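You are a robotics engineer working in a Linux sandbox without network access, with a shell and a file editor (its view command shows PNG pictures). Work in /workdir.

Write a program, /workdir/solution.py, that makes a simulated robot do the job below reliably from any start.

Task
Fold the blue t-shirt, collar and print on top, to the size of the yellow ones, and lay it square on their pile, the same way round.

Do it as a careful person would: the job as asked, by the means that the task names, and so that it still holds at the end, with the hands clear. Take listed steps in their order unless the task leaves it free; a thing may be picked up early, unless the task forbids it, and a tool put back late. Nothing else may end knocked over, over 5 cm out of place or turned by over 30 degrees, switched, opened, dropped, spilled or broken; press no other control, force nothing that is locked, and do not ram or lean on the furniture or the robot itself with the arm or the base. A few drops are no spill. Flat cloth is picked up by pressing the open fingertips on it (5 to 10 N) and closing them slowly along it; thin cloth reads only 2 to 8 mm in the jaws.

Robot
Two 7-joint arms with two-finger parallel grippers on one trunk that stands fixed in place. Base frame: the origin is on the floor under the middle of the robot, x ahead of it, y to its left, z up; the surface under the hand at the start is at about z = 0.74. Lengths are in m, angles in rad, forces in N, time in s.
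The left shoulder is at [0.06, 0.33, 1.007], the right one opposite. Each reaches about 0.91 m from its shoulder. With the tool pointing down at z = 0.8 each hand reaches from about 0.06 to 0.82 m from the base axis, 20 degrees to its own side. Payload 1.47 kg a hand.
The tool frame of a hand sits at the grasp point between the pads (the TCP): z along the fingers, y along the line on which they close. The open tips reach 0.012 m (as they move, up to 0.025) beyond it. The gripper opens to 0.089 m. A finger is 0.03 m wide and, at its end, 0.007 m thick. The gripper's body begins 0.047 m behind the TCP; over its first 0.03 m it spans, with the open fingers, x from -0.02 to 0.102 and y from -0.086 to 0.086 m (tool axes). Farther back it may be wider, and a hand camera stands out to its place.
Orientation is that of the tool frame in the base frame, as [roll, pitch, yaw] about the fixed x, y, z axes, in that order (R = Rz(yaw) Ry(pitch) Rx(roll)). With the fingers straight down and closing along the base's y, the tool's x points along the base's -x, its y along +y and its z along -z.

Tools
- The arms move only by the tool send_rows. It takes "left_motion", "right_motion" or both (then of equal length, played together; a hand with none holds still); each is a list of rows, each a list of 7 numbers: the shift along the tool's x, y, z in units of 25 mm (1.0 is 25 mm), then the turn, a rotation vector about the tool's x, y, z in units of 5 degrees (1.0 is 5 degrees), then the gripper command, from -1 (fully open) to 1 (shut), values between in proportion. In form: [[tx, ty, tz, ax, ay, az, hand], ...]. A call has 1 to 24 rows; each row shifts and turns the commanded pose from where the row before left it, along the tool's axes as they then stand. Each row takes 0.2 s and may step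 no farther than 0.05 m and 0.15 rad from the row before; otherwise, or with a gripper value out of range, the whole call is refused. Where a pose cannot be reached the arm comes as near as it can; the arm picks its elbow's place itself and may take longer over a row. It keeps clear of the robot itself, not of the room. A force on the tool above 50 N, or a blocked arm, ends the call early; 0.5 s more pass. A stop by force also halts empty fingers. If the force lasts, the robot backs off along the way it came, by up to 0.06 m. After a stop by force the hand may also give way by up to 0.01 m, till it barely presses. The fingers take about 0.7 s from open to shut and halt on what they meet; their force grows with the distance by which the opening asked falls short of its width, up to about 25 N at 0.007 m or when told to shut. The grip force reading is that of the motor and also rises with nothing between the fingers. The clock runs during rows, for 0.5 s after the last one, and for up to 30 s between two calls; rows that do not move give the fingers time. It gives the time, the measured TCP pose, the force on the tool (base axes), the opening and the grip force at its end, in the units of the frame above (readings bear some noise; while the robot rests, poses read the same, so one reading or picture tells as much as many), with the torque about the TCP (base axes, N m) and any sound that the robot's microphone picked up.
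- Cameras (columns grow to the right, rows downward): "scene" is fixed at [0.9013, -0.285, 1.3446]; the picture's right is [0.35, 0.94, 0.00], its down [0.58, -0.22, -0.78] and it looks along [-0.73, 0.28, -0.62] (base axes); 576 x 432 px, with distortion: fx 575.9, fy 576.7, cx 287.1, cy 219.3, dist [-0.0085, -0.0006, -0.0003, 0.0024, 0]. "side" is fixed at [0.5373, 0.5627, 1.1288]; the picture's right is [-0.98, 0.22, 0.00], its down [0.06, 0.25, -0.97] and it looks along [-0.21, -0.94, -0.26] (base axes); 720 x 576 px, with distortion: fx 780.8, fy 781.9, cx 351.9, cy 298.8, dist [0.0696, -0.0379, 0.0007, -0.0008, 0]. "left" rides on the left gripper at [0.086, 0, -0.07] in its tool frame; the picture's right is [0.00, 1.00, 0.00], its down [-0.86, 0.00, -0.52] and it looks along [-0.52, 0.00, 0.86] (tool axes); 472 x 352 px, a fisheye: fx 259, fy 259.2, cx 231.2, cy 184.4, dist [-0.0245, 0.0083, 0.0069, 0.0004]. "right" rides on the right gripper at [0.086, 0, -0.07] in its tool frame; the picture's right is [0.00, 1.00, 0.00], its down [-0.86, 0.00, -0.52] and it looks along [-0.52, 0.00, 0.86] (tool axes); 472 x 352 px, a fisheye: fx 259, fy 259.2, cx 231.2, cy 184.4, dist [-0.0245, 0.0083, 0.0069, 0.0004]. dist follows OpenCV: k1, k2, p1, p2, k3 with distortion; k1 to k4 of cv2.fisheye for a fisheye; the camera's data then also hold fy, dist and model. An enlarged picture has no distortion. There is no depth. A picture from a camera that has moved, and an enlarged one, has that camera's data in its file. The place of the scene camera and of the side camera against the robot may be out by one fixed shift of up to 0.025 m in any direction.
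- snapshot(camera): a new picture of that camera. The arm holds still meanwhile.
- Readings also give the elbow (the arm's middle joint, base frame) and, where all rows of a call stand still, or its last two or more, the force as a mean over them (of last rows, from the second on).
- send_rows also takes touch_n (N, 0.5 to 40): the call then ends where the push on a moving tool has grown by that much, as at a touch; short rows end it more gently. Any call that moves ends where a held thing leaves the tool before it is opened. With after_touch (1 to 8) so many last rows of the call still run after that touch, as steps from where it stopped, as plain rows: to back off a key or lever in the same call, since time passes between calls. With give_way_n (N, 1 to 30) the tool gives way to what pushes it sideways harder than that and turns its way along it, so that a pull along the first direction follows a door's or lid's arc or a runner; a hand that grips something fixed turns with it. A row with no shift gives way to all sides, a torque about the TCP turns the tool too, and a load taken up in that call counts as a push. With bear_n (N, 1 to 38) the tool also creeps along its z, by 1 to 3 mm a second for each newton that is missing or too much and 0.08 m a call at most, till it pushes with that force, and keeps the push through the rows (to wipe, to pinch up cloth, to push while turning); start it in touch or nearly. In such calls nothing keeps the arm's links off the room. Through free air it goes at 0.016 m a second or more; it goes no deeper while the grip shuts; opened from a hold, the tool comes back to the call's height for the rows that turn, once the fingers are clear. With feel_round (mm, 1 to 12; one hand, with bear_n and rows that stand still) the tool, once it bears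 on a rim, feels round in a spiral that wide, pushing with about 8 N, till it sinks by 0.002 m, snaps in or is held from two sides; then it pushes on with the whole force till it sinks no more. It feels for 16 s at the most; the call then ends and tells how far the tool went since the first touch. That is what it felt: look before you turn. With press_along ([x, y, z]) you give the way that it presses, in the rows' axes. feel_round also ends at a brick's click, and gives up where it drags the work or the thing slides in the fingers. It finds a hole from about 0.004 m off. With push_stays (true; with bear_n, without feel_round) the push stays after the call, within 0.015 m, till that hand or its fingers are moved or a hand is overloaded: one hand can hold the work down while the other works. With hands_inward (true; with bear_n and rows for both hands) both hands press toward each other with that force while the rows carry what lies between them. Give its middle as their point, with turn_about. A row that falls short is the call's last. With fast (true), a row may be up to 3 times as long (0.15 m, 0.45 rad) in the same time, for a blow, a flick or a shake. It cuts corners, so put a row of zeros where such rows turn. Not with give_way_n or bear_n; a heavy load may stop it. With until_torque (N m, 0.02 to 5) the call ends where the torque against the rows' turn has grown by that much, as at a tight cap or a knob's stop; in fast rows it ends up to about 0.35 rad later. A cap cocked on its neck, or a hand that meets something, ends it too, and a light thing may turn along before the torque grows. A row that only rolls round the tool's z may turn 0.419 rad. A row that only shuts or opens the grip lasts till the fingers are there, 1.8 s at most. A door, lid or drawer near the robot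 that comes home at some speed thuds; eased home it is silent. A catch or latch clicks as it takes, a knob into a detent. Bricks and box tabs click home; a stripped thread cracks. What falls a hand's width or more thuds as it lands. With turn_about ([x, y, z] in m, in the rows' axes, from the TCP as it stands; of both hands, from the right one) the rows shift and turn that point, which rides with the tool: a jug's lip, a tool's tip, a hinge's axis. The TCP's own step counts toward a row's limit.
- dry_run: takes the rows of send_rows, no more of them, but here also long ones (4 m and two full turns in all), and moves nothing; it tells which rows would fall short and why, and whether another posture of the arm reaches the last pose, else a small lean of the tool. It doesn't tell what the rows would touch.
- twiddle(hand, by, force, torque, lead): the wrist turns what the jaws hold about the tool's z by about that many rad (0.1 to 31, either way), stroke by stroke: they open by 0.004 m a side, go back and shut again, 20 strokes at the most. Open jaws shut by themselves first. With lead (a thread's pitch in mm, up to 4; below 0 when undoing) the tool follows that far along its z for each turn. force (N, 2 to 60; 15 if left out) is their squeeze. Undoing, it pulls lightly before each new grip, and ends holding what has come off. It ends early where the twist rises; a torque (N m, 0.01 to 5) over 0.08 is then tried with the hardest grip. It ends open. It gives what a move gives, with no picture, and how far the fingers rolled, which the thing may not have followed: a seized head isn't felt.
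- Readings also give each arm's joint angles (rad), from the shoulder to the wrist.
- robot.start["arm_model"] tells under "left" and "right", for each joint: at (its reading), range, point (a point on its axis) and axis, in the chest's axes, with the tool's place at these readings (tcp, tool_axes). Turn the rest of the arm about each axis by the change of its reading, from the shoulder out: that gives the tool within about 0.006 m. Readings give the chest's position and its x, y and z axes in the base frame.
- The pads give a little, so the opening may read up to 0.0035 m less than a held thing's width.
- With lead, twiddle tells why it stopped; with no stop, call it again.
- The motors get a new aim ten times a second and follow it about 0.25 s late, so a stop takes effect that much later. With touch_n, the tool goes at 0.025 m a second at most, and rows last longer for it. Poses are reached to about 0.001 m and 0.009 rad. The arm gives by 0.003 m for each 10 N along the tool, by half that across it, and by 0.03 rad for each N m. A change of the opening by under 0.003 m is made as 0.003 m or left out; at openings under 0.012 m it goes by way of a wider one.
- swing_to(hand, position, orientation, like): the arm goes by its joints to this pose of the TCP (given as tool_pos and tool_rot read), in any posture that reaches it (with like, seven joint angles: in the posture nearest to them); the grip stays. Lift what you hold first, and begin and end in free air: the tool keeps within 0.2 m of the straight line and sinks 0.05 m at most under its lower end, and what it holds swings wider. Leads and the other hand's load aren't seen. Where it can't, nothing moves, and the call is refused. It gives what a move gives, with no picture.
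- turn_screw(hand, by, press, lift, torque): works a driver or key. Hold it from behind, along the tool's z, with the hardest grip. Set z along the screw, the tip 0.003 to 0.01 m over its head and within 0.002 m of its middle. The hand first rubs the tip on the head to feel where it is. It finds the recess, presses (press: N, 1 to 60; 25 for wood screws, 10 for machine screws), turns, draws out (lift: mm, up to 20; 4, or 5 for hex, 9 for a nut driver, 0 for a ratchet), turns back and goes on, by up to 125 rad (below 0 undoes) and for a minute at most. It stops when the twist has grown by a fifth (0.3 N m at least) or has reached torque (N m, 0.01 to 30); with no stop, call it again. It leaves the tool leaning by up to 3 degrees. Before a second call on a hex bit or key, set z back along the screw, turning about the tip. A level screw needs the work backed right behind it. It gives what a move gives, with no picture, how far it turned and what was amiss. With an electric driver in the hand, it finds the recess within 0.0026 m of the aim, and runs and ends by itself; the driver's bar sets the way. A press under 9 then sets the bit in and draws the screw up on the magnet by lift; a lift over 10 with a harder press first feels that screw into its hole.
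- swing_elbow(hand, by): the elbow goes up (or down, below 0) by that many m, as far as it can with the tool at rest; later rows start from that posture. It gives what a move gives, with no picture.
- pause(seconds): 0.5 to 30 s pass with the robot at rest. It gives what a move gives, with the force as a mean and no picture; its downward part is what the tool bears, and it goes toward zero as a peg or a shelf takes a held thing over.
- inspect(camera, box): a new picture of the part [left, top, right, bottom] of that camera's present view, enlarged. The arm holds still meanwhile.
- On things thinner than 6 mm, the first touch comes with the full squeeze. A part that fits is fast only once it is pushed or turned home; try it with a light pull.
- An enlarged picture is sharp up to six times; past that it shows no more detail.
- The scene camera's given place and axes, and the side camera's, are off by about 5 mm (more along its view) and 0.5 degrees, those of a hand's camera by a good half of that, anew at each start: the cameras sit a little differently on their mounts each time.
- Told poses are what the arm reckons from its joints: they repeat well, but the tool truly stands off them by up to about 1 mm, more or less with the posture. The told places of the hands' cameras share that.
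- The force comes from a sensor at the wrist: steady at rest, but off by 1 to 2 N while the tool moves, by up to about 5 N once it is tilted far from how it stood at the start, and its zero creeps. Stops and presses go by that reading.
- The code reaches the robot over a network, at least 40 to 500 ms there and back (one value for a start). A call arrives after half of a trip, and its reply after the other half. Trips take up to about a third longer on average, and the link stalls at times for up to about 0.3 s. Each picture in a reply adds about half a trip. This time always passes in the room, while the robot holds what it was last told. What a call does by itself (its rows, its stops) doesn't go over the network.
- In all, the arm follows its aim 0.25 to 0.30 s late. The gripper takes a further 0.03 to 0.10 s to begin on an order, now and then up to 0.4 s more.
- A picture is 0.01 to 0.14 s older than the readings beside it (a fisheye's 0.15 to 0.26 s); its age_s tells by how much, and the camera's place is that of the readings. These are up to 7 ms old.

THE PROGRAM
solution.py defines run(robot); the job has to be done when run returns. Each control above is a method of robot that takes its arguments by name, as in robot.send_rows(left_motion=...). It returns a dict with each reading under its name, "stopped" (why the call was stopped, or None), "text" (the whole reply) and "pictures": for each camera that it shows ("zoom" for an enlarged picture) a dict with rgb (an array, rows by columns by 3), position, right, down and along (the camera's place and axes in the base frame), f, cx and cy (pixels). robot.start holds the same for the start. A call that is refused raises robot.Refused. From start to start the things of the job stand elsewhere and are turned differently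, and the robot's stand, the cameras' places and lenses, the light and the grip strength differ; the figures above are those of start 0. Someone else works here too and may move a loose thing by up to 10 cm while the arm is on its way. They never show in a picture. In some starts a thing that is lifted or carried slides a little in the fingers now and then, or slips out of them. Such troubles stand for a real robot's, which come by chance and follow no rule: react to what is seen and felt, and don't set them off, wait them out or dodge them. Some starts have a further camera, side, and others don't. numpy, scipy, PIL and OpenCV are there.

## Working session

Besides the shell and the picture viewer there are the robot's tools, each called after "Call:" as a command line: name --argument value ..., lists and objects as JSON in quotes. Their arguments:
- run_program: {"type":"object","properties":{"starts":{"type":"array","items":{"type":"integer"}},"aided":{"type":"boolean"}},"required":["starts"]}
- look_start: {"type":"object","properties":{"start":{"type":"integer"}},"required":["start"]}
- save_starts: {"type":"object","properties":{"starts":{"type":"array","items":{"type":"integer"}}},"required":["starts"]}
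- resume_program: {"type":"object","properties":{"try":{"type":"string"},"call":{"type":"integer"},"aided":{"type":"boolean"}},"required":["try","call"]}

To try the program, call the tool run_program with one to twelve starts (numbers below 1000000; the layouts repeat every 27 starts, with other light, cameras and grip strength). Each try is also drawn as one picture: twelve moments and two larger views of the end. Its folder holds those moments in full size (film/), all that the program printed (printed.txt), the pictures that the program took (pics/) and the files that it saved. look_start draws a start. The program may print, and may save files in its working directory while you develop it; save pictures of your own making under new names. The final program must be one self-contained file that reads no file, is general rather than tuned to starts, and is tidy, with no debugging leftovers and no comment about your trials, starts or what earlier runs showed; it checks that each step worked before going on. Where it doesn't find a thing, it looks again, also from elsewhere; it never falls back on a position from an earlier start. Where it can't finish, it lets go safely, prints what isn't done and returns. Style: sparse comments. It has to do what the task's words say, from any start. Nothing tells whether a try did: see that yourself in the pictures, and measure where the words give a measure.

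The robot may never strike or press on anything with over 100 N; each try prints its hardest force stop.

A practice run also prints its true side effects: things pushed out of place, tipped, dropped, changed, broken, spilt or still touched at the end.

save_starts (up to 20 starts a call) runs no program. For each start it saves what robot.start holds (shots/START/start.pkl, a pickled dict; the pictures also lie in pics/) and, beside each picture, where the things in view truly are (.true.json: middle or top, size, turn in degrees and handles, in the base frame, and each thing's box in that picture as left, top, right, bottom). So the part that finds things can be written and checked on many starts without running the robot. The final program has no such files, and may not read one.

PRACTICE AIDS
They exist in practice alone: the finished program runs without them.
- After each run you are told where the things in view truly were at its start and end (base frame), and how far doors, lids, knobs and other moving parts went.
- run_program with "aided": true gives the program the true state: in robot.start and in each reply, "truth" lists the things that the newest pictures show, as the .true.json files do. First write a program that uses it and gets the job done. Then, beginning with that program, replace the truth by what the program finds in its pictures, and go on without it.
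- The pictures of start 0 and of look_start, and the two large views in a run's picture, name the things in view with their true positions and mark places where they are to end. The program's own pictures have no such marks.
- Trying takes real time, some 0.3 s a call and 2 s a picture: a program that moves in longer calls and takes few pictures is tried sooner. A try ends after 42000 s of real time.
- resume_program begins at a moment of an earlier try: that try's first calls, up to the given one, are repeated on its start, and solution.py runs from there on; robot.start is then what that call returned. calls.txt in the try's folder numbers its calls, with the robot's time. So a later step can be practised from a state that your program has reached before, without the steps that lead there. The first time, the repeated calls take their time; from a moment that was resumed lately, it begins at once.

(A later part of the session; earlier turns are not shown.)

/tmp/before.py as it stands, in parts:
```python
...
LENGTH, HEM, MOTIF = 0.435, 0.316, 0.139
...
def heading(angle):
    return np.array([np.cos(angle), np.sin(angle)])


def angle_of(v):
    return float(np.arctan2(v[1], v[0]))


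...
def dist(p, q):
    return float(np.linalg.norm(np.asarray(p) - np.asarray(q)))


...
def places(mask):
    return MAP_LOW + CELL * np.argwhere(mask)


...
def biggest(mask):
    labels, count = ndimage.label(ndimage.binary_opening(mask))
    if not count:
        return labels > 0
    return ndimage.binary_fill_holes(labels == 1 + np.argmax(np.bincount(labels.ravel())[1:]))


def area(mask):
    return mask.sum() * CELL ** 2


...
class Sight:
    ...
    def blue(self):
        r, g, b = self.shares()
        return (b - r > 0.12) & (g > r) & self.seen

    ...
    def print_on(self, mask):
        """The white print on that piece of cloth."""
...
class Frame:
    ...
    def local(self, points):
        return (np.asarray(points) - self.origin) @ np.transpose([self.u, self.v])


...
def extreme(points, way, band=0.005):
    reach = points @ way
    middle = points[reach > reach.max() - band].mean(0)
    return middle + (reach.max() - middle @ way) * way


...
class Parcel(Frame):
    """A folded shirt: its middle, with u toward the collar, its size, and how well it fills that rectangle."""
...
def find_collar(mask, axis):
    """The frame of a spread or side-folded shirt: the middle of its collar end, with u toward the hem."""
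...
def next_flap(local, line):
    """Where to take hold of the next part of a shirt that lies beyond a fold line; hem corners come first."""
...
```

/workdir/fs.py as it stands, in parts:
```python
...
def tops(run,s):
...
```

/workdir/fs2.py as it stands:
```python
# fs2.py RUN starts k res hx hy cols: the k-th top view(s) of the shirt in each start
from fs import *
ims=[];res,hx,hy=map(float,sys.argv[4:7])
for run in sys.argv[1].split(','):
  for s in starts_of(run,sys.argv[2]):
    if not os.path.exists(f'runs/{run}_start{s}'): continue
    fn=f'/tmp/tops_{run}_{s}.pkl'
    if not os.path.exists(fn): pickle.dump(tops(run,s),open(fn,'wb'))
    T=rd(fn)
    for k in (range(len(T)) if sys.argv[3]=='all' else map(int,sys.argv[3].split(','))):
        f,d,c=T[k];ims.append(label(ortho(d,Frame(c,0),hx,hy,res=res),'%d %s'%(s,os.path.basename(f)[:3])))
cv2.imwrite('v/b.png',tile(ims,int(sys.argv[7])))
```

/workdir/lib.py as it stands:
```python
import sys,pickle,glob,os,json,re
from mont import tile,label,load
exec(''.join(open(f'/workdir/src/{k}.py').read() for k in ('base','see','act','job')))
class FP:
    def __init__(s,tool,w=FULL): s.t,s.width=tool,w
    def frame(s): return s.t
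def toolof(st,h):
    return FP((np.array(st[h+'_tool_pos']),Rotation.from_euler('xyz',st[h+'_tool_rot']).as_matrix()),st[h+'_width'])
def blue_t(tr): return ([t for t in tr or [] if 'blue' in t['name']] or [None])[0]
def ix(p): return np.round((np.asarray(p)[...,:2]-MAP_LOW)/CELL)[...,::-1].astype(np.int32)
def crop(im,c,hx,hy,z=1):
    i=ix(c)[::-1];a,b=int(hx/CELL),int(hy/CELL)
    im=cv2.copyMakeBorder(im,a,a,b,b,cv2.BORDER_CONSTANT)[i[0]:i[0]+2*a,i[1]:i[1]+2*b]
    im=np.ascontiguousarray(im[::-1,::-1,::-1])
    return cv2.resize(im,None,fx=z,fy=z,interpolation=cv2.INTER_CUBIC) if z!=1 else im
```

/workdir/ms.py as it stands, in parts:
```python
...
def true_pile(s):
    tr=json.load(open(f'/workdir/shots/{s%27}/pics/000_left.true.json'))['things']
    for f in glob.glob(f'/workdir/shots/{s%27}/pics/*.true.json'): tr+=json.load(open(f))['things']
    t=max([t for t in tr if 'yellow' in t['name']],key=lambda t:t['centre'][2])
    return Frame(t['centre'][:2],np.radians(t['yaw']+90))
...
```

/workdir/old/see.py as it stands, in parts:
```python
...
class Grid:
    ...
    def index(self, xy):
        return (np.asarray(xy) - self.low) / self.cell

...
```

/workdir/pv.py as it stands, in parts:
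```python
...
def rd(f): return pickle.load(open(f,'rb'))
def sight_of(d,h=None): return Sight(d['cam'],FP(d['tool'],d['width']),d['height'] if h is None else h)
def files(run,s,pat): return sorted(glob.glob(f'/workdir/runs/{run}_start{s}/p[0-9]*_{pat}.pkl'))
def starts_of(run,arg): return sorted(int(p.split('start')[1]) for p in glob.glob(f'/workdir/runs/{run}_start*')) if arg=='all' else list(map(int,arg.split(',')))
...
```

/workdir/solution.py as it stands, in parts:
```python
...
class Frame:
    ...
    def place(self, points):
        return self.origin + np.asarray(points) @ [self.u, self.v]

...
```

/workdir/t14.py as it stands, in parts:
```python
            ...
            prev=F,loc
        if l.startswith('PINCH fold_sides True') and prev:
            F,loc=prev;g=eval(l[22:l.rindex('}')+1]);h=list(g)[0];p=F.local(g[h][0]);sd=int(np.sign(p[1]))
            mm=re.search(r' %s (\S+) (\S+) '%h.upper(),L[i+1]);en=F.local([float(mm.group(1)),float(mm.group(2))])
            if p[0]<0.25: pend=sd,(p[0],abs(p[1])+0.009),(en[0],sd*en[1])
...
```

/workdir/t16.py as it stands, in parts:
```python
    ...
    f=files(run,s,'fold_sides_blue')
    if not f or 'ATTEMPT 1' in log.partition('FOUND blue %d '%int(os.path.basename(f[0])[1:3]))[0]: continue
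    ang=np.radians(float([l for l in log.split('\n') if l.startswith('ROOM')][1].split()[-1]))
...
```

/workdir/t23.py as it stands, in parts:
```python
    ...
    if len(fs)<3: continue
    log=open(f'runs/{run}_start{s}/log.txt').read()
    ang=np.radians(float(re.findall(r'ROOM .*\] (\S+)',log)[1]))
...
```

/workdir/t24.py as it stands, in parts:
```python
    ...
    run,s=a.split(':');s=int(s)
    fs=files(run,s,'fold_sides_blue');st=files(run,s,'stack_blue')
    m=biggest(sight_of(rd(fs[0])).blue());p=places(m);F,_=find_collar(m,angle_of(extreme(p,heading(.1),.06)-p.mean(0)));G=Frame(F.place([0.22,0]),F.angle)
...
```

View /workdir/v/c.png

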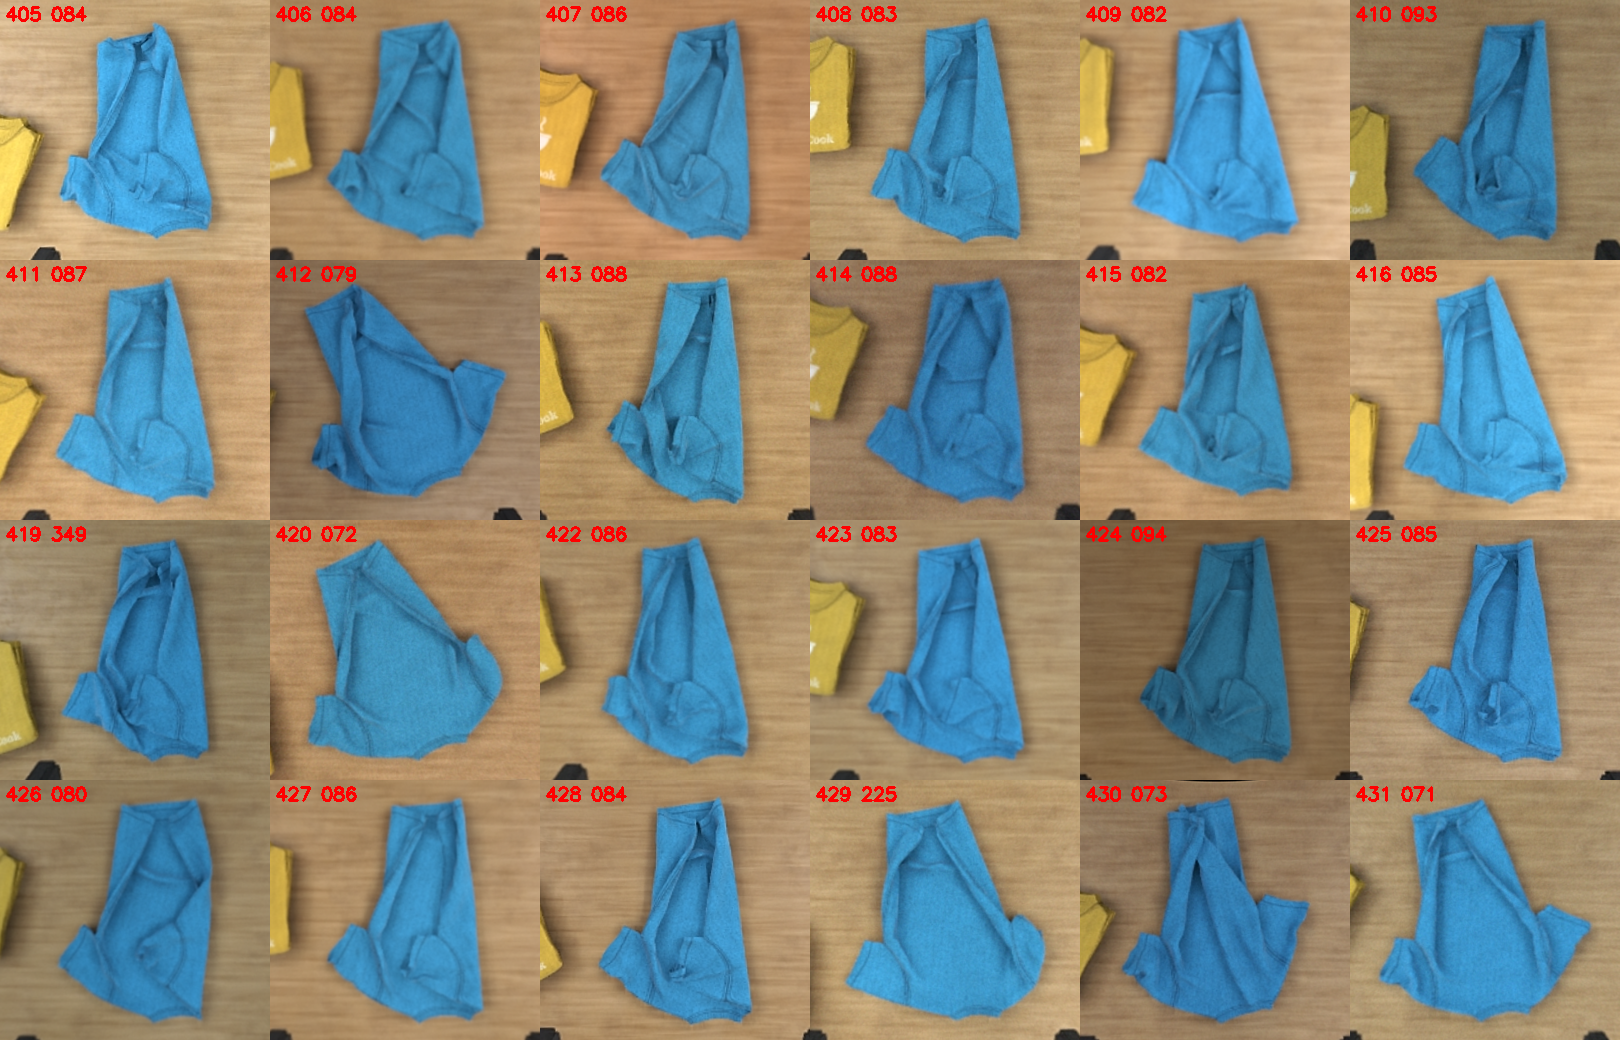

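View /workdir/v/b.png

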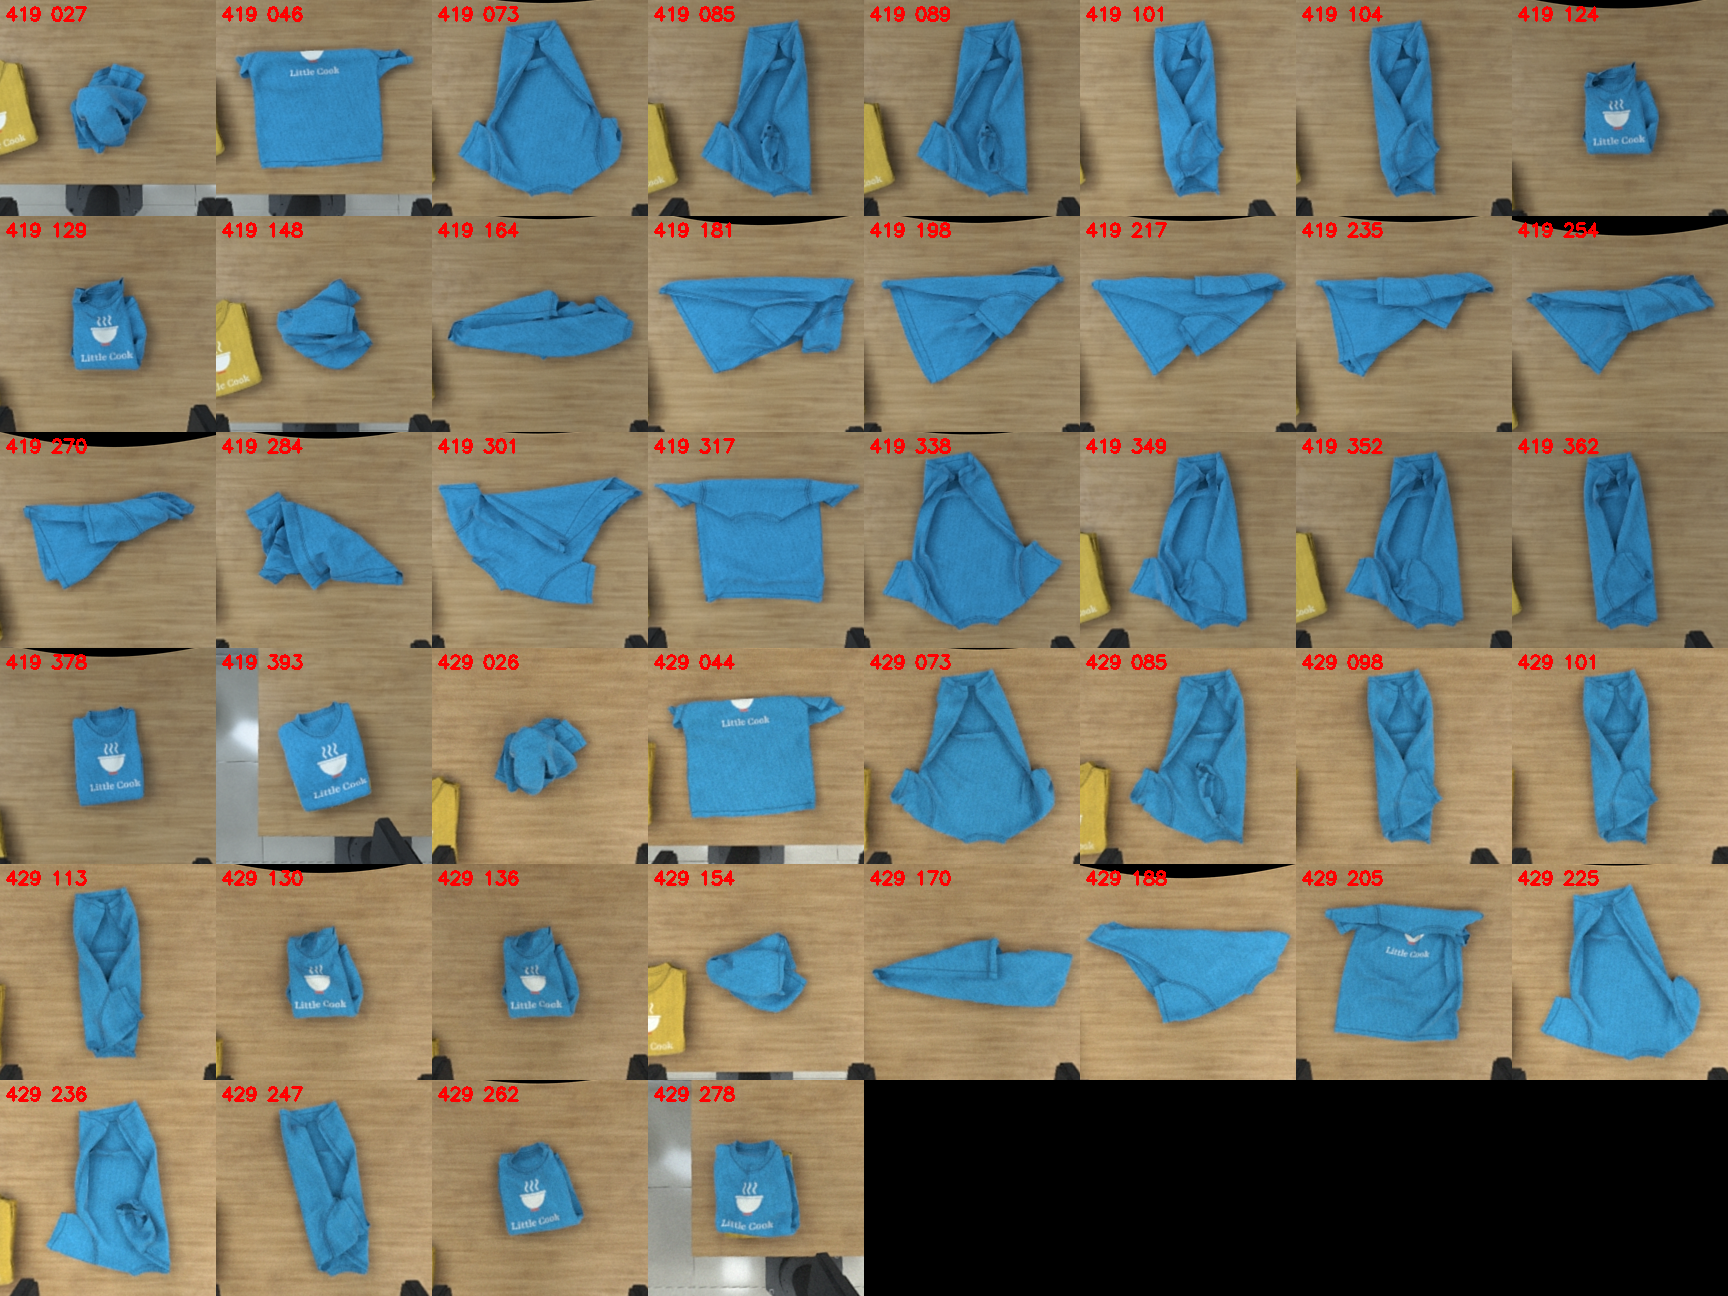

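```bash
cd /workdir
cat > t26.py <<'E'
# t26.py RUNS: half widths of the strip along the shirt, in every top view taken during the side folds
from fs import *
U=[0.03,0.07,0.12,0.17,0.22,0.26,0.30,0.34,0.38,0.41]
for run in sys.argv[1].split(','):
  for s in starts_of(run,'all'):
    fn=f'/tmp/tops_{run}_{s}.pkl'
    if not os.path.exists(fn): pickle.dump(tops(run,s),open(fn,'wb'))
    last=None
    for f,d,c in rd(fn):
        S=sight_of(d,0.004);m=biggest(S.blue());p=places(m)
        if not 0.05<area(m)<0.125 or area(S.print_on(m))>0.0004: continue
        sh,miss=find_collar(m,angle_of(extreme(p,heading(0.15),0.06)-extreme(p,-heading(0.15),0.02)))
        L=sh.local(p)
        if miss>0.004 or abs(L[:,0].max()-LENGTH)>0.035: continue
        if last is not None and abs(area(m)-last)<0.004: continue
        last=area(m)
        pr=lambda sg:' '.join('%3d'%(1000*(sg*L[np.abs(L[:,0]-u)<0.005,1]).max(initial=0)) for u in U)
        fl=next_flap(L,0.0725)
        if fl is None or fl[1]<0 : print(s,os.path.basename(f)[:3],'R',pr(-1),'| L',pr(1),'len %d'%(1000*L[:,0].max()),'STRIP' if fl is None else (1000*fl).round())
E
timeout 570 python3 t26.py 036,038 > /tmp/p.txt; grep STRIP /tmp/p.txt; grep -v STRIP /tmp/p.txt
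```

```text
405 100 R  71  76  82  74  74  73  73  74  74  64 | L  69  72  76  76  76  75  75  78  74  67 len 418 STRIP
406 097 R  75  78  79  78  77  74  72  69  69  61 | L  73  73  72  70  67  68  68  67  68  64 len 431 STRIP
407 098 R  68  72  74  74  74  71  71  67  64  61 | L  73  78  78  78  77  74  74  73  67  56 len 432 STRIP
408 099 R  70  73  76  76  76  75  74  70  68  66 | L  79  76  77  80  80  81  79  75  69  63 len 438 STRIP
409 095 R  74  76  75  76  75  72  70  67  69  66 | L  81  79  79  79  76  75  74  72  71  66 len 441 STRIP
410 106 R  70  73  80  72  69  66  66  63  60  59 | L  64  66  69  68  70  69  66  65  63  59 len 436 STRIP
411 102 R  73  78  78  79  77  74  73  71  70  67 | L  77  77  77  76  75  75  74  72  71  67 len 436 STRIP
412 104 R  66  72  71  70  69  66  63  60  59  54 | L  81  83  87  86  80  77  70  66  60  56 len 434 STRIP
413 111 R  56  60  64  67  68  69  69  67  66  63 | L  66  73  79  83  81  80  79  78  72  63 len 446 STRIP
414 100 R  77  78  83  80  78  77  75  74  74  69 | L  73  80  81  79  80  79  76  75  73  69 len 441 STRIP
415 098 R  61  66  74  69  70  68  65  63  64  52 | L  69  72  75  76  75  73  70  68  64  55 len 417 STRIP
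416 101 R  77  80  81  78  76  74  74  70  68  66 | L  67  77  76  74  74  74  73  73  69  65 len 444 STRIP
419 101 R  47  52  69  60  64  69  71  73  71  65 | L  67  78  79  80  79  78  77  76  72  64 len 431 STRIP
419 362 R  74  74  76  77  77  75  74  72  68  61 | L  76  75  75  75  76  75  77  75  68  61 len 434 STRIP
420 097 R  47  56  66  72  81  85  93  92  83  76 | L  79  80  82  82  83  83  81  83  81  76 len 431 STRIP
422 102 R  72  77  79  79  81  78  77  74  70  67 | L  62  67  69  69  71  72  74  76  72  65 len 439 STRIP
423 099 R  77  78  78  77  78  76  73  71  68  66 | L  75  76  74  74  72  70  69  68  68  65 len 439 STRIP
424 107 R  74  77  79  78  76  74  72  70  68  65 | L  76  79  77  77  77  76  72  71  68  65 len 443 STRIP
425 097 R  71  73  74  74  73  71  69  67  61  61 | L  81  79  76  73  74  73  71  69  65  60 len 440 STRIP
426 092 R  56  64  77  84  87  89  93  89  81  75 | L  67  77  76  76  77  77  75  75  76  75 len 438 STRIP
427 098 R  76  77  75  74  73  71  69  64  62  61 | L  73  73  74  75  75  74  72  68  64  62 len 438 STRIP
428 096 R  78  78  87  75  75  75  73  70  66  65 | L  65  67  72  73  72  72  69  69  67  65 len 444 STRIP
429 098 R  52  57  77  73  75  79  81  83  75  64 | L  68  73  72  72  71  70  73  76  72  70 len 429 STRIP
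429 247 R  57  67  78  78  82  86  91  87  81  74 | L  69  73  76  76  77  78  80  78  78  74 len 441 STRIP
430 098 R  69  75  86  75  64  60  61  64  65  65 | L  68  76  77  79  79  76  76  76  68  64 len 438 STRIP
431 096 R  75  78  77  78  77  75  72  70  70  66 | L  73  76  76  78  79  78  77  76  72  67 len 435 STRIP
405 072 R 119 179 236 193 134 123 111  99  85  70 | L  97 162 213 195 129 110  99  92  83  77 len 422 [ 119. -237.]
406 068 R 117 175 232 191 126 118 107  97  84  74 | L  92 163 199 205 132 115  99  88  82  76 len 432 [ 124. -233.]
407 068 R 118 169 230 187 124 115 104  95  80  68 | L  97 162 219 200 129 110  93  88  78  67 len 428 [ 119. -230.]
408 070 R 113 165 223 198 123 113 103  96  86  78 | L 101 162 219 196 128 109  91  89  82  79 len 438 [ 136. -233.]
409 070 R 112 165 216 190 114 106  99  92  83  76 | L  97 169 231 211 141 121 109  97  85  76 len 442 [ 136. -225.]
410 075 R 109 159 204 192 120 114 104  96  88  80 | L 106 158 205 201 121 107  99  93  85  79 len 441 [ 138. -225.]
411 074 R 112 158 215 190 109 102  97  91  86  79 | L 100 166 226 207 135 121 102  93  84  77 len 436 [ 137. -224.]
412 079 R 111 163 217 198 118 108  96  85  73  62 | L  97 144 174 196 144  84  79  75  69  67 len 437 [ 134. -225.]
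413 071 R 102 146 211 180 107 101  96  88  85  80 | L  92 143 182 202 131 116 104  96  87  79 len 444 [ 134. -218.]
414 070 R 107 149 193 195 111 107  99  92  87  78 | L 105 167 223 211 135 121 106  94  85  78 len 445 [ 147. -216.]
415 070 R 111 165 231 189 125 116 105  93  80  71 | L  91 159 221 202 126 113 100  91  80  70 len 416 [ 124. -232.]
416 072 R 109 165 223 194 125 119 109  99  89  79 | L 102 166 224 209 130 114 101  91  83  81 len 442 [ 134. -232.]
419 073 R 116 176 190 185 132 122 111  97  83  70 | L  99 151 215 190 127 110 100  89  81  69 len 433 [ 125. -192.]
419 164 R 129 107 104 126 104  87  67  46  24   0 | L   9  24  35  41  39  40  40  41  40   0 len 401 [  59. -130.]
419 181 R 199 179 156 132 105  84  60  37  14   0 | L   0  20  77 133 137 111  85  59  30  33 len 409 [   7. -210.]
419 338 R 114 169 229 191 128 118 106  94  82  66 | L  96 142 222 188 130 118 106  85  79  70 len 434 [ 127. -230.]
420 072 R 119 167 175 164 118 112 103  92  82  75 | L 101 168 226 205 130 108  99  90  84  77 len 433 [ 110. -175.]
422 074 R 108 156 203 195 111 103  98  93  85  78 | L  97 148 184 191 138 121 104  89  84  77 len 443 [ 145. -221.]
423 071 R 115 166 231 190 122 114 104  96  86  78 | L  96 159 194 207 127 106  98  92  85  78 len 440 [ 126. -231.]
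424 073 R 109 158 212 197 111 104 100  94  87  81 | L 100 161 206 207 139 118 109  97  88  80 len 442 [ 138. -226.]
425 066 R 114 165 217 198 112 103  99  92  85  79 | L  96 163 211 216 136 125 111  94  83  79 len 442 [ 142. -229.]
426 067 R 110 161 195 153 116 109 101  94  88  82 | L 104 167 213 207 134 119 107  98  90  82 len 441 [ 115. -195.]
427 068 R 111 156 202 199 104 100  94  91  88  82 | L 109 168 212 207 133 114 101  94  87  81 len 443 [ 147. -222.]
428 067 R 112 158 227 189 120 112 104  96  86  77 | L 102 159 208 204 116 102  94  86  82  77 len 443 [ 125. -228.]
429 073 R 124 176 183 170 124 115 105  94  82  69 | L  96 158 218 205 134 114  98  88  82  69 len 429 [ 109. -185.]
429 188 R 183 160 136 114  88  70  51  37  20   0 | L  40  85 120  99  72  54  34  30  34   0 len 400 [   6. -197.]
429 225 R 133 159 172 149 106 101  95  89  84  78 | L  83 153 225 203 133 127 113  93  85  77 len 438 [ 117. -172.]
430 073 R  76 104 132 162 113  59  59  62  64  65 | L 110 166 198 204 122 103  85  78  71  64 len 441 [ 189. -173.]
431 071 R 111 155 208 174 104  97  94  88  82  76 | L  96 157 204 201 125 103  93  87  81  75 len 436 [ 132. -213.]
```

```bash
cd /workdir; cmp solution.py old/final_036.py && echo "solution.py = final_036"; ls runs | cut -d_ -f1 | sort | uniq -c | tail -16 | tr '\n' ' '; ls runs | grep -E "^03[1-4]"; cat > t27.py <<'E'
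# t27.py RUNS: every right-sleeve fold of dev runs: grip, landing, and the right edge after it
from pv import *
import re
U=[0.03,0.07,0.12,0.17,0.22,0.26,0.30,0.34,0.38]
def frame_of(f):
    d=rd(f);S=sight_of(d);m=biggest(S.blue());p=places(m)
    sh,miss=find_collar(m,angle_of(extreme(p,heading(0.15),0.06)-extreme(p,-heading(0.15),0.02)))
    return d,sh,sh.local(p),miss
for run in sys.argv[1].split(','):
  for s in starts_of(run,'all'):
    if not os.path.exists(f'runs/{run}_start{s}/log.txt'): continue
    log=open(f'runs/{run}_start{s}/log.txt').read().split('\n');fs=files(run,s,'fold_sides_blue')
    fs.sort(key=lambda f:int(os.path.basename(f)[1:].split('_')[0]))
    for f,g in zip(fs,fs[1:]):
        d,sh,L,miss=frame_of(f);fl=next_flap(L,0.0725)
        if miss>0.004 or fl is None or fl[1]>-0.15 or fl[0]>0.25 or (fl[1]<-0.205 and len(sys.argv)<3): continue
        k=[i for i,l in enumerate(log) if l.startswith('FOUND blue %d '%int(os.path.basename(f)[1:].split('_')[0]))][0]
        i=next(i for i in range(k,len(log)) if log[i].startswith('PINCH'))
        if 'fold_sides True' not in log[i]: continue
        P=eval(log[i][log[i].index('{'):log[i].index('}')+1]);h=list(P)[0]
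        end=[float(x) for x in re.search(r' %s (\S+) (\S+)'%h.upper(),log[i+1]).groups()]
        e,sh2,L2,_=frame_of(g);L2=sh.local(sh2.place(L2))
        pr=lambda L:' '.join('%3d'%(1000*(-L[np.abs(L[:,0]-u)<0.005,1]).max(initial=0)) for u in U)
        print(run,s,'call',d['call'],'P %4d %4d'%tuple(1000*fl),'land %4d %4d'%tuple(1000*sh.local(end)),'w%.1f'%(1000*P[h][3]),'| before',pr(L)[:19],'| after',pr(L2),'| len %d %d'%(1000*L[:,0].max(),1000*L2[:,0].max()),flush=True)
E
timeout 570 python3 t27.py 023,025,026,027,030,031,032,033,035
```

```text
solution.py = final_036
     12 017      12 019      12 021      12 023      12 025      12 026      12 027      12 028      12 030       1 031       1 032       1 033      12 035      12 036       1 037      12 038 031_start231
032_start313
033_start239
023 175 call 59 P  106 -184 land   97   40 w6.4 | before 115 166 182 170 108 | after  56  61  65  69  71  71  72  73  73 | len 436 439
023 176 call 59 P  116 -186 land   98   46 w3.6 | before 121 172 186 179 129 | after  52  56  60  58  54  50  53  56  62 | len 441 444
025 191 call 56 P   82 -180 land   82   22 w7.2 | before 110 173 166 139 116 | after  68  71  76  80  82  81  81  83  81 | len 440 441
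025 204 call 58 P  150 -187 land   97   33 w2.3 | before 114 160 175 151 114 | after  90  92  84  75  67  58  56  54  53 | len 440 440
026 202 call 56 P  141 -179 land   96   23 w5.1 | before 129 164 174 149 112 | after  79  85  77  69  61  55  50  45  39 | len 439 438
026 202 call 345 P  127 -198 land   97   48 w2.4 | before  91 121 195 161 105 | after  77  82  85  86  83  78  77  76  73 | len 443 444
027 221 call 59 P  141 -195 land   98   48 w3.2 | before 121 158 184 157 107 | after  78  77  75  71  68  64  63  61  58 | len 439 438
027 225 call 59 P  102 -169 land   99   14 w6.4 | before 104 159 167 136 108 | after  67  71  74  81  83  82  82  82  77 | len 440 440
030 230 call 57 P  121 -187 land   98   34 w4.3 | before 126 175 185 184 131 | after  66  67  62  56  54  60  73  81  87 | len 439 441
030 231 call 57 P  140 -190 land   97   39 w6.4 | before 122 178 186 185 150 | after  81  77  68  56  55  70  81  88  84 | len 439 436
030 236 call 53 P   79 -157 land  122  134 w2.4 | before  76 154 135  77  79 | after   0   3  15  30  39  48  58  66  77 | len 448 448
030 238 call 53 P   98 -184 land   97   33 w3.5 | before 112 171 181 150 127 | after  68  71  73  76  79  79  77  77  76 | len 436 437
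030 239 call 55 P  120 -187 land   97   36 w3.6 | before 119 172 187 168 136 | after  60  64  60  55  52  67  80  90  93 | len 432 428
031 231 call 25 P  138 -189 land  138   38 w3.6 | before 122 177 185 182 149 | after  63  67  68  66  66  65  73  77  82 | len 438 437
032 313 call 25 P  151 -166 land  148    6 w4.9 | before 123 153 159 140 104 | after  80  87  87  87  86  87  87  86  81 | len 445 445
033 239 call 25 P  121 -187 land  138   37 w3.6 | before 116 172 187 168 136 | after  48  53  57  62  68  71  76  80  81 | len 433 435
035 245 call 124 P   71 -170 land   70   16 w3.3 | before 121 170 161 140 113 | after  65  69  72  73  75  74  76  76  70 | len 437 435
035 246 call 322 P  144 -192 land  144   40 w2.4 | before 104 132 176 163  96 | after  71  79  86  91  94  95  92  87  83 | len 440 440
035 248 call 192 P  143 -188 land  147   45 w2.6 | before 114 145 179 165 123 | after  60  65  69  71  75  76  78  81  78 | len 436 436
035 249 call 59 P  104 -193 land  104   42 w5.6 | before 108 164 186 149 116 | after  65  67  68  73  76  77  82  86  83 | len 436 438
035 251 call 270 P  150 -188 land  148   34 w2.8 | before 109 168 184 187 124 | after  69  73  74  74  76  77  77  76  78 | len 442 443
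```

```bash
cd /workdir; cat > t28.py <<'E'
# regression of the right edge after a tucked sleeve fold
import numpy as np
# Pu Pv landu landv | before .03 .07 .12 .17 .22 | after .03 .07 .12 .17 .22 .26 .30 .34 .38
D=np.array([r.split() for r in """106 184 97 40 115 166 182 170 108 56 61 65 69 71 71 72 73 73
116 186 98 46 121 172 186 179 129 52 56 60 58 54 50 53 56 62
82 180 82 22 110 173 166 139 116 68 71 76 80 82 81 81 83 81
150 187 97 33 114 160 175 151 114 90 92 84 75 67 58 56 54 53
141 179 96 23 129 164 174 149 112 79 85 77 69 61 55 50 45 39
127 198 97 48 91 121 195 161 105 77 82 85 86 83 78 77 76 73
141 195 98 48 121 158 184 157 107 78 77 75 71 68 64 63 61 58
102 169 99 14 104 159 167 136 108 67 71 74 81 83 82 82 82 77
121 187 98 34 126 175 185 184 131 66 67 62 56 54 60 73 81 87
140 190 97 39 122 178 186 185 150 81 77 68 56 55 70 81 88 84
98 184 97 33 112 171 181 150 127 68 71 73 76 79 79 77 77 76
120 187 97 36 119 172 187 168 136 60 64 60 55 52 67 80 90 93
138 189 138 38 122 177 185 182 149 63 67 68 66 66 65 73 77 82
151 166 148 6 123 153 159 140 104 80 87 87 87 86 87 87 86 81
121 187 138 37 116 172 187 168 136 48 53 57 62 68 71 76 80 81
71 170 70 16 121 170 161 140 113 65 69 72 73 75 74 76 76 70
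144 192 144 40 104 132 176 163 96 71 79 86 91 94 95 92 87 83
143 188 147 45 114 145 179 165 123 60 65 69 71 75 76 78 81 78
104 193 104 42 108 164 186 149 116 65 67 68 73 76 77 82 86 83
150 188 148 34 109 168 184 187 124 69 73 74 74 76 77 77 76 78
125 192 140 44 116 176 190 185 132 47 52 56 60 64 69 71 73 71
110 175 140 25 119 167 175 164 118 47 56 66 72 81 85 93 92 83
115 195 140 48 110 161 195 153 116 56 64 77 84 87 89 93 89 81
109 185 140 33 124 176 183 170 124 52 57 66 73 75 79 81 83 75
117 172 140 22 133 159 172 149 106 57 67 73 78 82 86 91 87 81""".split('\n')],float)
Pu,Pv,lu,lv=D[:,:4].T;B=D[:,4:9];A=D[:,9:]
def fit(y,**X):
    M=np.c_[np.ones(len(y)),np.array(list(X.values())).T];c=np.linalg.lstsq(M,y,rcond=None)[0]
    H=np.diag(M@np.linalg.pinv(M));e=(y-M@c)/(1-H)
    print('  ',' '.join('%s %.2f'%kv for kv in zip(['1',*X],c)),'loo %.1f max %.0f'%(e.std(),np.abs(e).max()))
ch=A[:,:5].mean(1);sl=A[:,5:8].mean(1)-A[:,:3].mean(1);du=lu-Pu
print('chest + land/2 (sd %.1f)'%(ch+lv/2).std())
y=ch+lv/2
fit(y,Pv=Pv);fit(y,b07=B[:,1]);fit(y,b17=B[:,3]);fit(y,b22=B[:,4]);fit(y,Pv=Pv,b07=B[:,1]);fit(y,Pv=Pv,b22=B[:,4]);fit(y,Pv=Pv,b17=B[:,3]);fit(y,Pv=Pv,m=B.mean(1));fit(y,Pv=Pv,m=B[:,[0,1,4]].mean(1));fit(y,Pv=Pv,m=B.mean(1),Pu=Pu);fit(y,Pv=Pv,m=B.mean(1),Pu=Pu,du=du)
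fit(ch,lv=lv,Pv=Pv,m=B.mean(1),Pu=Pu)
print('slope');fit(sl,du=du);fit(sl,du=du,Pu=Pu);fit(sl,du=du,b22=B[:,4]);fit(sl,du=du,b22=B[:,4],Pu=Pu);fit(sl,du=du,m=B.mean(1));fit(sl,du=du,b22=B[:,4],lv=lv)
print(np.c_[B.mean(1),Pv,Pu,du,ch,sl][np.argsort(B.mean(1))].round())
E
python3 t28.py; for s in 419 420 426 429; do echo $s; grep -n snapshot runs/038_start$s/calls.txt | head -14 | tr '\n' ';' | sed 's/ s snapshot//g'; echo; done; sed -n 36,56p runs/038_start420/calls.txt | tr '\n' ';'
```

```text
chest + land/2 (sd 8.5)
   1 -2.76 Pv 0.49 loo 8.2 max 15
   1 163.74 b07 -0.47 loo 5.9 max 10
   1 105.60 b17 -0.12 loo 8.9 max 20
   1 123.88 b22 -0.31 loo 8.2 max 17
   1 89.43 Pv 0.37 b07 -0.43 loo 5.2 max 9
   1 14.25 Pv 0.67 b22 -0.42 loo 5.9 max 12
   1 -10.31 Pv 0.84 b17 -0.36 loo 6.6 max 13
   1 61.09 Pv 0.74 m -0.75 loo 4.6 max 10
   1 85.69 Pv 0.43 m -0.59 loo 5.1 max 9
   1 64.11 Pv 0.65 m -0.75 Pu 0.12 loo 3.8 max 8
   1 65.91 Pv 0.64 m -0.74 Pu 0.11 du -0.02 loo 4.0 max 8
   1 22.80 lv -0.70 Pv 0.90 m -0.73 Pu 0.11 loo 3.7 max 7
slope
   1 11.05 du 0.57 loo 8.7 max 21
   1 19.43 du 0.54 Pu -0.07 loo 8.8 max 21
   1 -13.10 du 0.57 b22 0.20 loo 8.7 max 19
   1 -4.49 du 0.54 b22 0.21 Pu -0.08 loo 8.8 max 18
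   1 -29.46 du 0.57 m 0.27 loo 8.7 max 19
   1 -13.91 du 0.58 b22 0.17 lv 0.12 loo 8.8 max 19
[[134. 192. 144.   0.  84.  13.]
 [135. 198. 127. -30.  83.  -4.]
 [135. 169. 102.  -3.  75.  11.]
 [136. 166. 151.  -3.  85.   2.]
 [141. 180.  82.   0.  75.  10.]
 [141. 170.  71.  -1.  71.   7.]
 [143. 187. 150. -53.  82. -33.]
 [144. 172. 117.  23.  71.  22.]
 [145. 193. 104.   0.  70.  15.]
 [145. 188. 143.   4.  68.  14.]
 [145. 195. 141. -43.  74. -14.]
 [146. 179. 141. -45.  74. -30.]
 [147. 195. 115.  25.  74.  25.]
 [148. 184.  98.  -1.  73.   7.]
 [148. 184. 106.  -9.  64.  11.]
 [149. 175. 110.  30.  64.  34.]
 [154. 188. 150.  -2.  73.   5.]
 [155. 185. 109.  31.  65.  23.]
 [156. 187. 121.  17.  58.  23.]
 [156. 187. 120. -23.  58.  18.]
 [157. 186. 116. -18.  56.  -3.]
 [160. 192. 125.  15.  56.  19.]
 [160. 187. 121. -23.  61.   6.]
 [163. 189. 138.   0.  66.   6.]
 [164. 190. 140. -43.  67.   4.]]
419
5:5 10.1;10:10 20.9;13:13 25.3;16:16 30.3;21:21 41.7;24:24 49.4;25:25 49.9;34:34 81.1;37:37 89.8;38:38 90.4;54:54 140.2;57:57 146.2;64:64 161.1;67:67 165.2;
420
5:5 8.4;9:9 16.0;14:14 24.5;17:17 28.5;20:20 34.0;23:23 40.1;24:24 40.3;34:34 66.8;37:37 75.1;38:38 75.2;55:55 120.5;58:58 126.3;65:65 142.6;68:68 147.6;
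426
4:4 7.9;8:8 15.6;11:11 19.1;14:14 22.6;17:17 25.9;20:20 33.4;21:21 33.5;30:30 58.8;34:34 69.3;35:35 69.5;50:50 111.4;53:53 118.2;60:60 137.8;63:63 143.1;
429
5:5 8.8;10:10 18.4;13:13 22.0;16:16 25.2;21:21 36.0;24:24 42.3;25:25 42.4;34:34 70.3;38:38 80.6;39:39 80.8;55:55 124.4;58:58 128.7;65:65 141.6;68:68 147.5;
36 75.0 s send_rows;37 75.1 s snapshot;38 75.2 s snapshot;39 76.5 s send_rows;40 79.5 s send_rows;41 84.0 s send_rows;42 85.9 s send_rows;43 88.8 s send_rows;44 93.0 s send_rows;45 96.2 s send_rows;46 98.3 s send_rows;47 102.1 s send_rows;48 106.2 s send_rows;49 107.8 s send_rows;50 109.3 s send_rows;51 115.3 s send_rows;52 117.8 s swing_to;53 119.4 s swing_to;54 120.4 s pause;55 120.5 s snapshot;56 124.1 s send_rows;
```

```bash
cd /workdir; sed -e 's/if miss>0.004 or fl is None or fl\[1\]>-0.15.*continue/if miss>0.004 or fl is None or fl[0]>0.25: continue\n        sg=np.sign(fl[1])/' -e 's/(-L\[np.abs/(sg*L[np.abs/' t27.py > t29.py; timeout 580 python3 t29.py 023,025,026,027,030,035 > /tmp/all.txt; wc -l /tmp/all.txt; python3 - <<'E'
import re,numpy as np
R=[]
for l in open('/tmp/all.txt'):
    m=re.match(r'(\d+) (\d+) call \d+ P +(\S+) +(\S+) land +(\S+) +(\S+) w\S+ \| before (.*) \| after (.*) \| len',l)
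    R.append([float(x) for x in ' '.join(m.groups()).split()])
R=np.array(R);sg=np.sign(R[:,3]);Pu,Pv,lu,lv=R[:,2],abs(R[:,3]),R[:,4],-sg*R[:,5];B=R[:,6:11];A=R[:,11:]
ch=A[:,:5].mean(1);sl=A[:,5:8].mean(1)-A[:,:3].mean(1);m=B.mean(1);res=ch+lv/2-(61+0.745*(Pv-m))
for n,k in (('R open',(sg<0)&(Pv>200)),('L open',(sg>0)&(Pv>200)),('R tuck',(sg<0)&(Pv<=200)&(Pv>160)),('L tuck',(sg>0)&(Pv<=200)&(Pv>160))):
    print(n,k.sum(),'chest %.1f+-%.1f slope %.1f+-%.1f du %.0f'%(ch[k].mean(),ch[k].std(),sl[k].mean(),sl[k].std(),(lu-Pu)[k].mean()),'formula residual %.1f+-%.1f'%(res[k].mean(),res[k].std()))
k=((sg>0)&(Pv<=205))|(Pv<=160)
print(np.c_[R[:,:2],Pu,sg*Pv,lu,lv,m,ch,sl,res][k].round().astype(int))
E
```

```text
152 /tmp/all.txt
R open 58 chest 74.4+-24.8 slope -10.5+-12.1 du -32 formula residual -3.3+-17.6
L open 66 chest 74.5+-4.1 slope -5.1+-5.5 du -29 formula residual 0.2+-4.8
R tuck 17 chest 71.1+-7.8 slope 2.1+-14.4 du -17 formula residual -1.3+-3.7
L tuck 9 chest 76.8+-4.8 slope 0.6+-12.5 du -13 formula residual -0.8+-5.9
[[  25  189  110  166  109    5  133   78   -2   -5]
 [  25  196  163  203  112   55  150   80  -12    7]
 [  25  198  146  199  110   47  148   83  -10    8]
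 [  26  203  126  204  110   56  144   73    4   -4]
 [  26  210  159  199  111   49  145   76  -15   -1]
 [  26  215   87  178   85   23  147   70   17   -3]
 [  27  220  154  205  110   66  148   77   -7    7]
 [  27  223  155  199  110   51  149   83  -12   10]
 [  30  236   79 -157  122  134  104   17   51  -16]
 [  35  244   79 -146  126  140  100    6   38  -19]
 [  35  247  118  196  139   51  139   69   21   -9]
 [  35  248   93  198   91   45  147   76    8    0]
 [  35  249  144  191  142   41  132   79    8   -5]
 [  35  250  162  195  160   43  142   76  -10   -3]]
```

```bash
cd /workdir; cat > t30.py <<'E'
# t30.py RUNS: the parcel on the table and on the pile as the program measures it
from fs import *
from ms import true_pile
for run in sys.argv[1].split(','):
  for s in starts_of(run,'all'):
    fn=f'/tmp/tops_{run}_{s}.pkl'
    if not os.path.exists(fn): pickle.dump(tops(run,s),open(fn,'wb'))
    o=[];last=None
    for f,d,c in rd(fn):
        on=dist(c,true_pile(s).origin)<0.05
        S=sight_of(d,0.056 if on else 0.014);m=biggest(S.blue())
        if not 0.028<area(m)<0.05: continue
        P=Parcel(S,m)
        if not P.face_up or P.fill<0.74: continue
        if last is not None and dist(c,last)<0.02: o.pop()
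        last=c
        o.append('%s %3dx%3d f%.2f off%4d'%('PILE' if on else 'table',*(1000*P.size),P.fill,1000*P.local(P.print.mean(0))[1]))
    print(s,' | '.join(o),flush=True)
E
timeout 570 python3 t30.py 036,038,028
```

```text
405 table 223x184 f0.87 off  -8 | PILE 217x192 f0.91 off  -9
406 table 233x186 f0.88 off   5 | PILE 222x186 f0.91 off   4
407 table 232x180 f0.86 off   5 | PILE 226x189 f0.88 off   6
408 table 228x172 f0.89 off  -4 | PILE 219x176 f0.89 off  -3
409 table 240x185 f0.86 off  -5 | PILE 235x188 f0.89 off  -1
410 table 231x164 f0.92 off  -5 | PILE 223x184 f0.88 off  -5
411 table 237x174 f0.89 off   0 | PILE 233x183 f0.89 off  -4
412 table 233x179 f0.85 off  -2 | PILE 238x191 f0.87 off -10
413 table 215x170 f0.91 off  -8 | PILE 214x184 f0.88 off -11
414 table 230x185 f0.90 off   2 | PILE 231x203 f0.88 off   0
415 table 217x164 f0.85 off  -2 | PILE 222x177 f0.87 off  -1
416 table 232x176 f0.91 off   5 | PILE 219x195 f0.87 off   7
419 table 231x172 f0.90 off -12 | PILE 226x177 f0.90 off -11
420 table 212x196 f0.84 off  16 | PILE 219x204 f0.87 off  19
422 table 236x176 f0.88 off -14 | PILE 230x187 f0.88 off -10
423 table 226x175 f0.90 off   4 | PILE 219x180 f0.90 off   1
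424 table 227x180 f0.93 off  -3 | PILE 226x189 f0.87 off -11
425 table 236x162 f0.90 off -10 | PILE 241x173 f0.87 off  -6
426 table 226x196 f0.83 off   4 | PILE 229x199 f0.86 off   2
427 table 250x172 f0.89 off   2 | PILE 242x185 f0.90 off   2
428 table 235x167 f0.89 off   3 | PILE 224x181 f0.89 off   4
429 table 219x188 f0.80 off  13 | table 218x191 f0.84 off  17 | PILE 218x191 f0.87 off  18
430 table 223x168 f0.91 off   7 | PILE 216x189 f0.86 off   4
431 table 234x174 f0.88 off  -3 | PILE 226x184 f0.91 off   0
309 table 233x172 f0.93 off  -5 | PILE 233x182 f0.89 off  -5
310 table 230x171 f0.92 off   0 | PILE 221x179 f0.92 off  -2
311 table 236x169 f0.90 off   0 | PILE 229x187 f0.87 off   5
312 table 235x184 f0.88 off  12 | PILE 224x199 f0.85 off   7
313 table 215x187 f0.84 off  -4 | PILE 220x230 f0.80 off  10 | table 223x185 f0.88 off  -1 | PILE 220x203 f0.88 off   0
314 table 221x166 f0.94 off  10 | PILE 219x186 f0.88 off  12
315 table 228x163 f0.89 off  -4 | PILE 216x174 f0.89 off  -7
316 table 238x165 f0.93 off   0 | PILE 234x185 f0.84 off   3
317 table 234x181 f0.91 off  -6 | PILE 240x195 f0.85 off  -8
321 table 227x190 f0.87 off  11 | PILE 222x191 f0.90 off   8
322 table 226x171 f0.92 off  -8 | PILE 223x188 f0.89 off  -5
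323 table 240x172 f0.89 off   1 | PILE 240x179 f0.91 off   2
```

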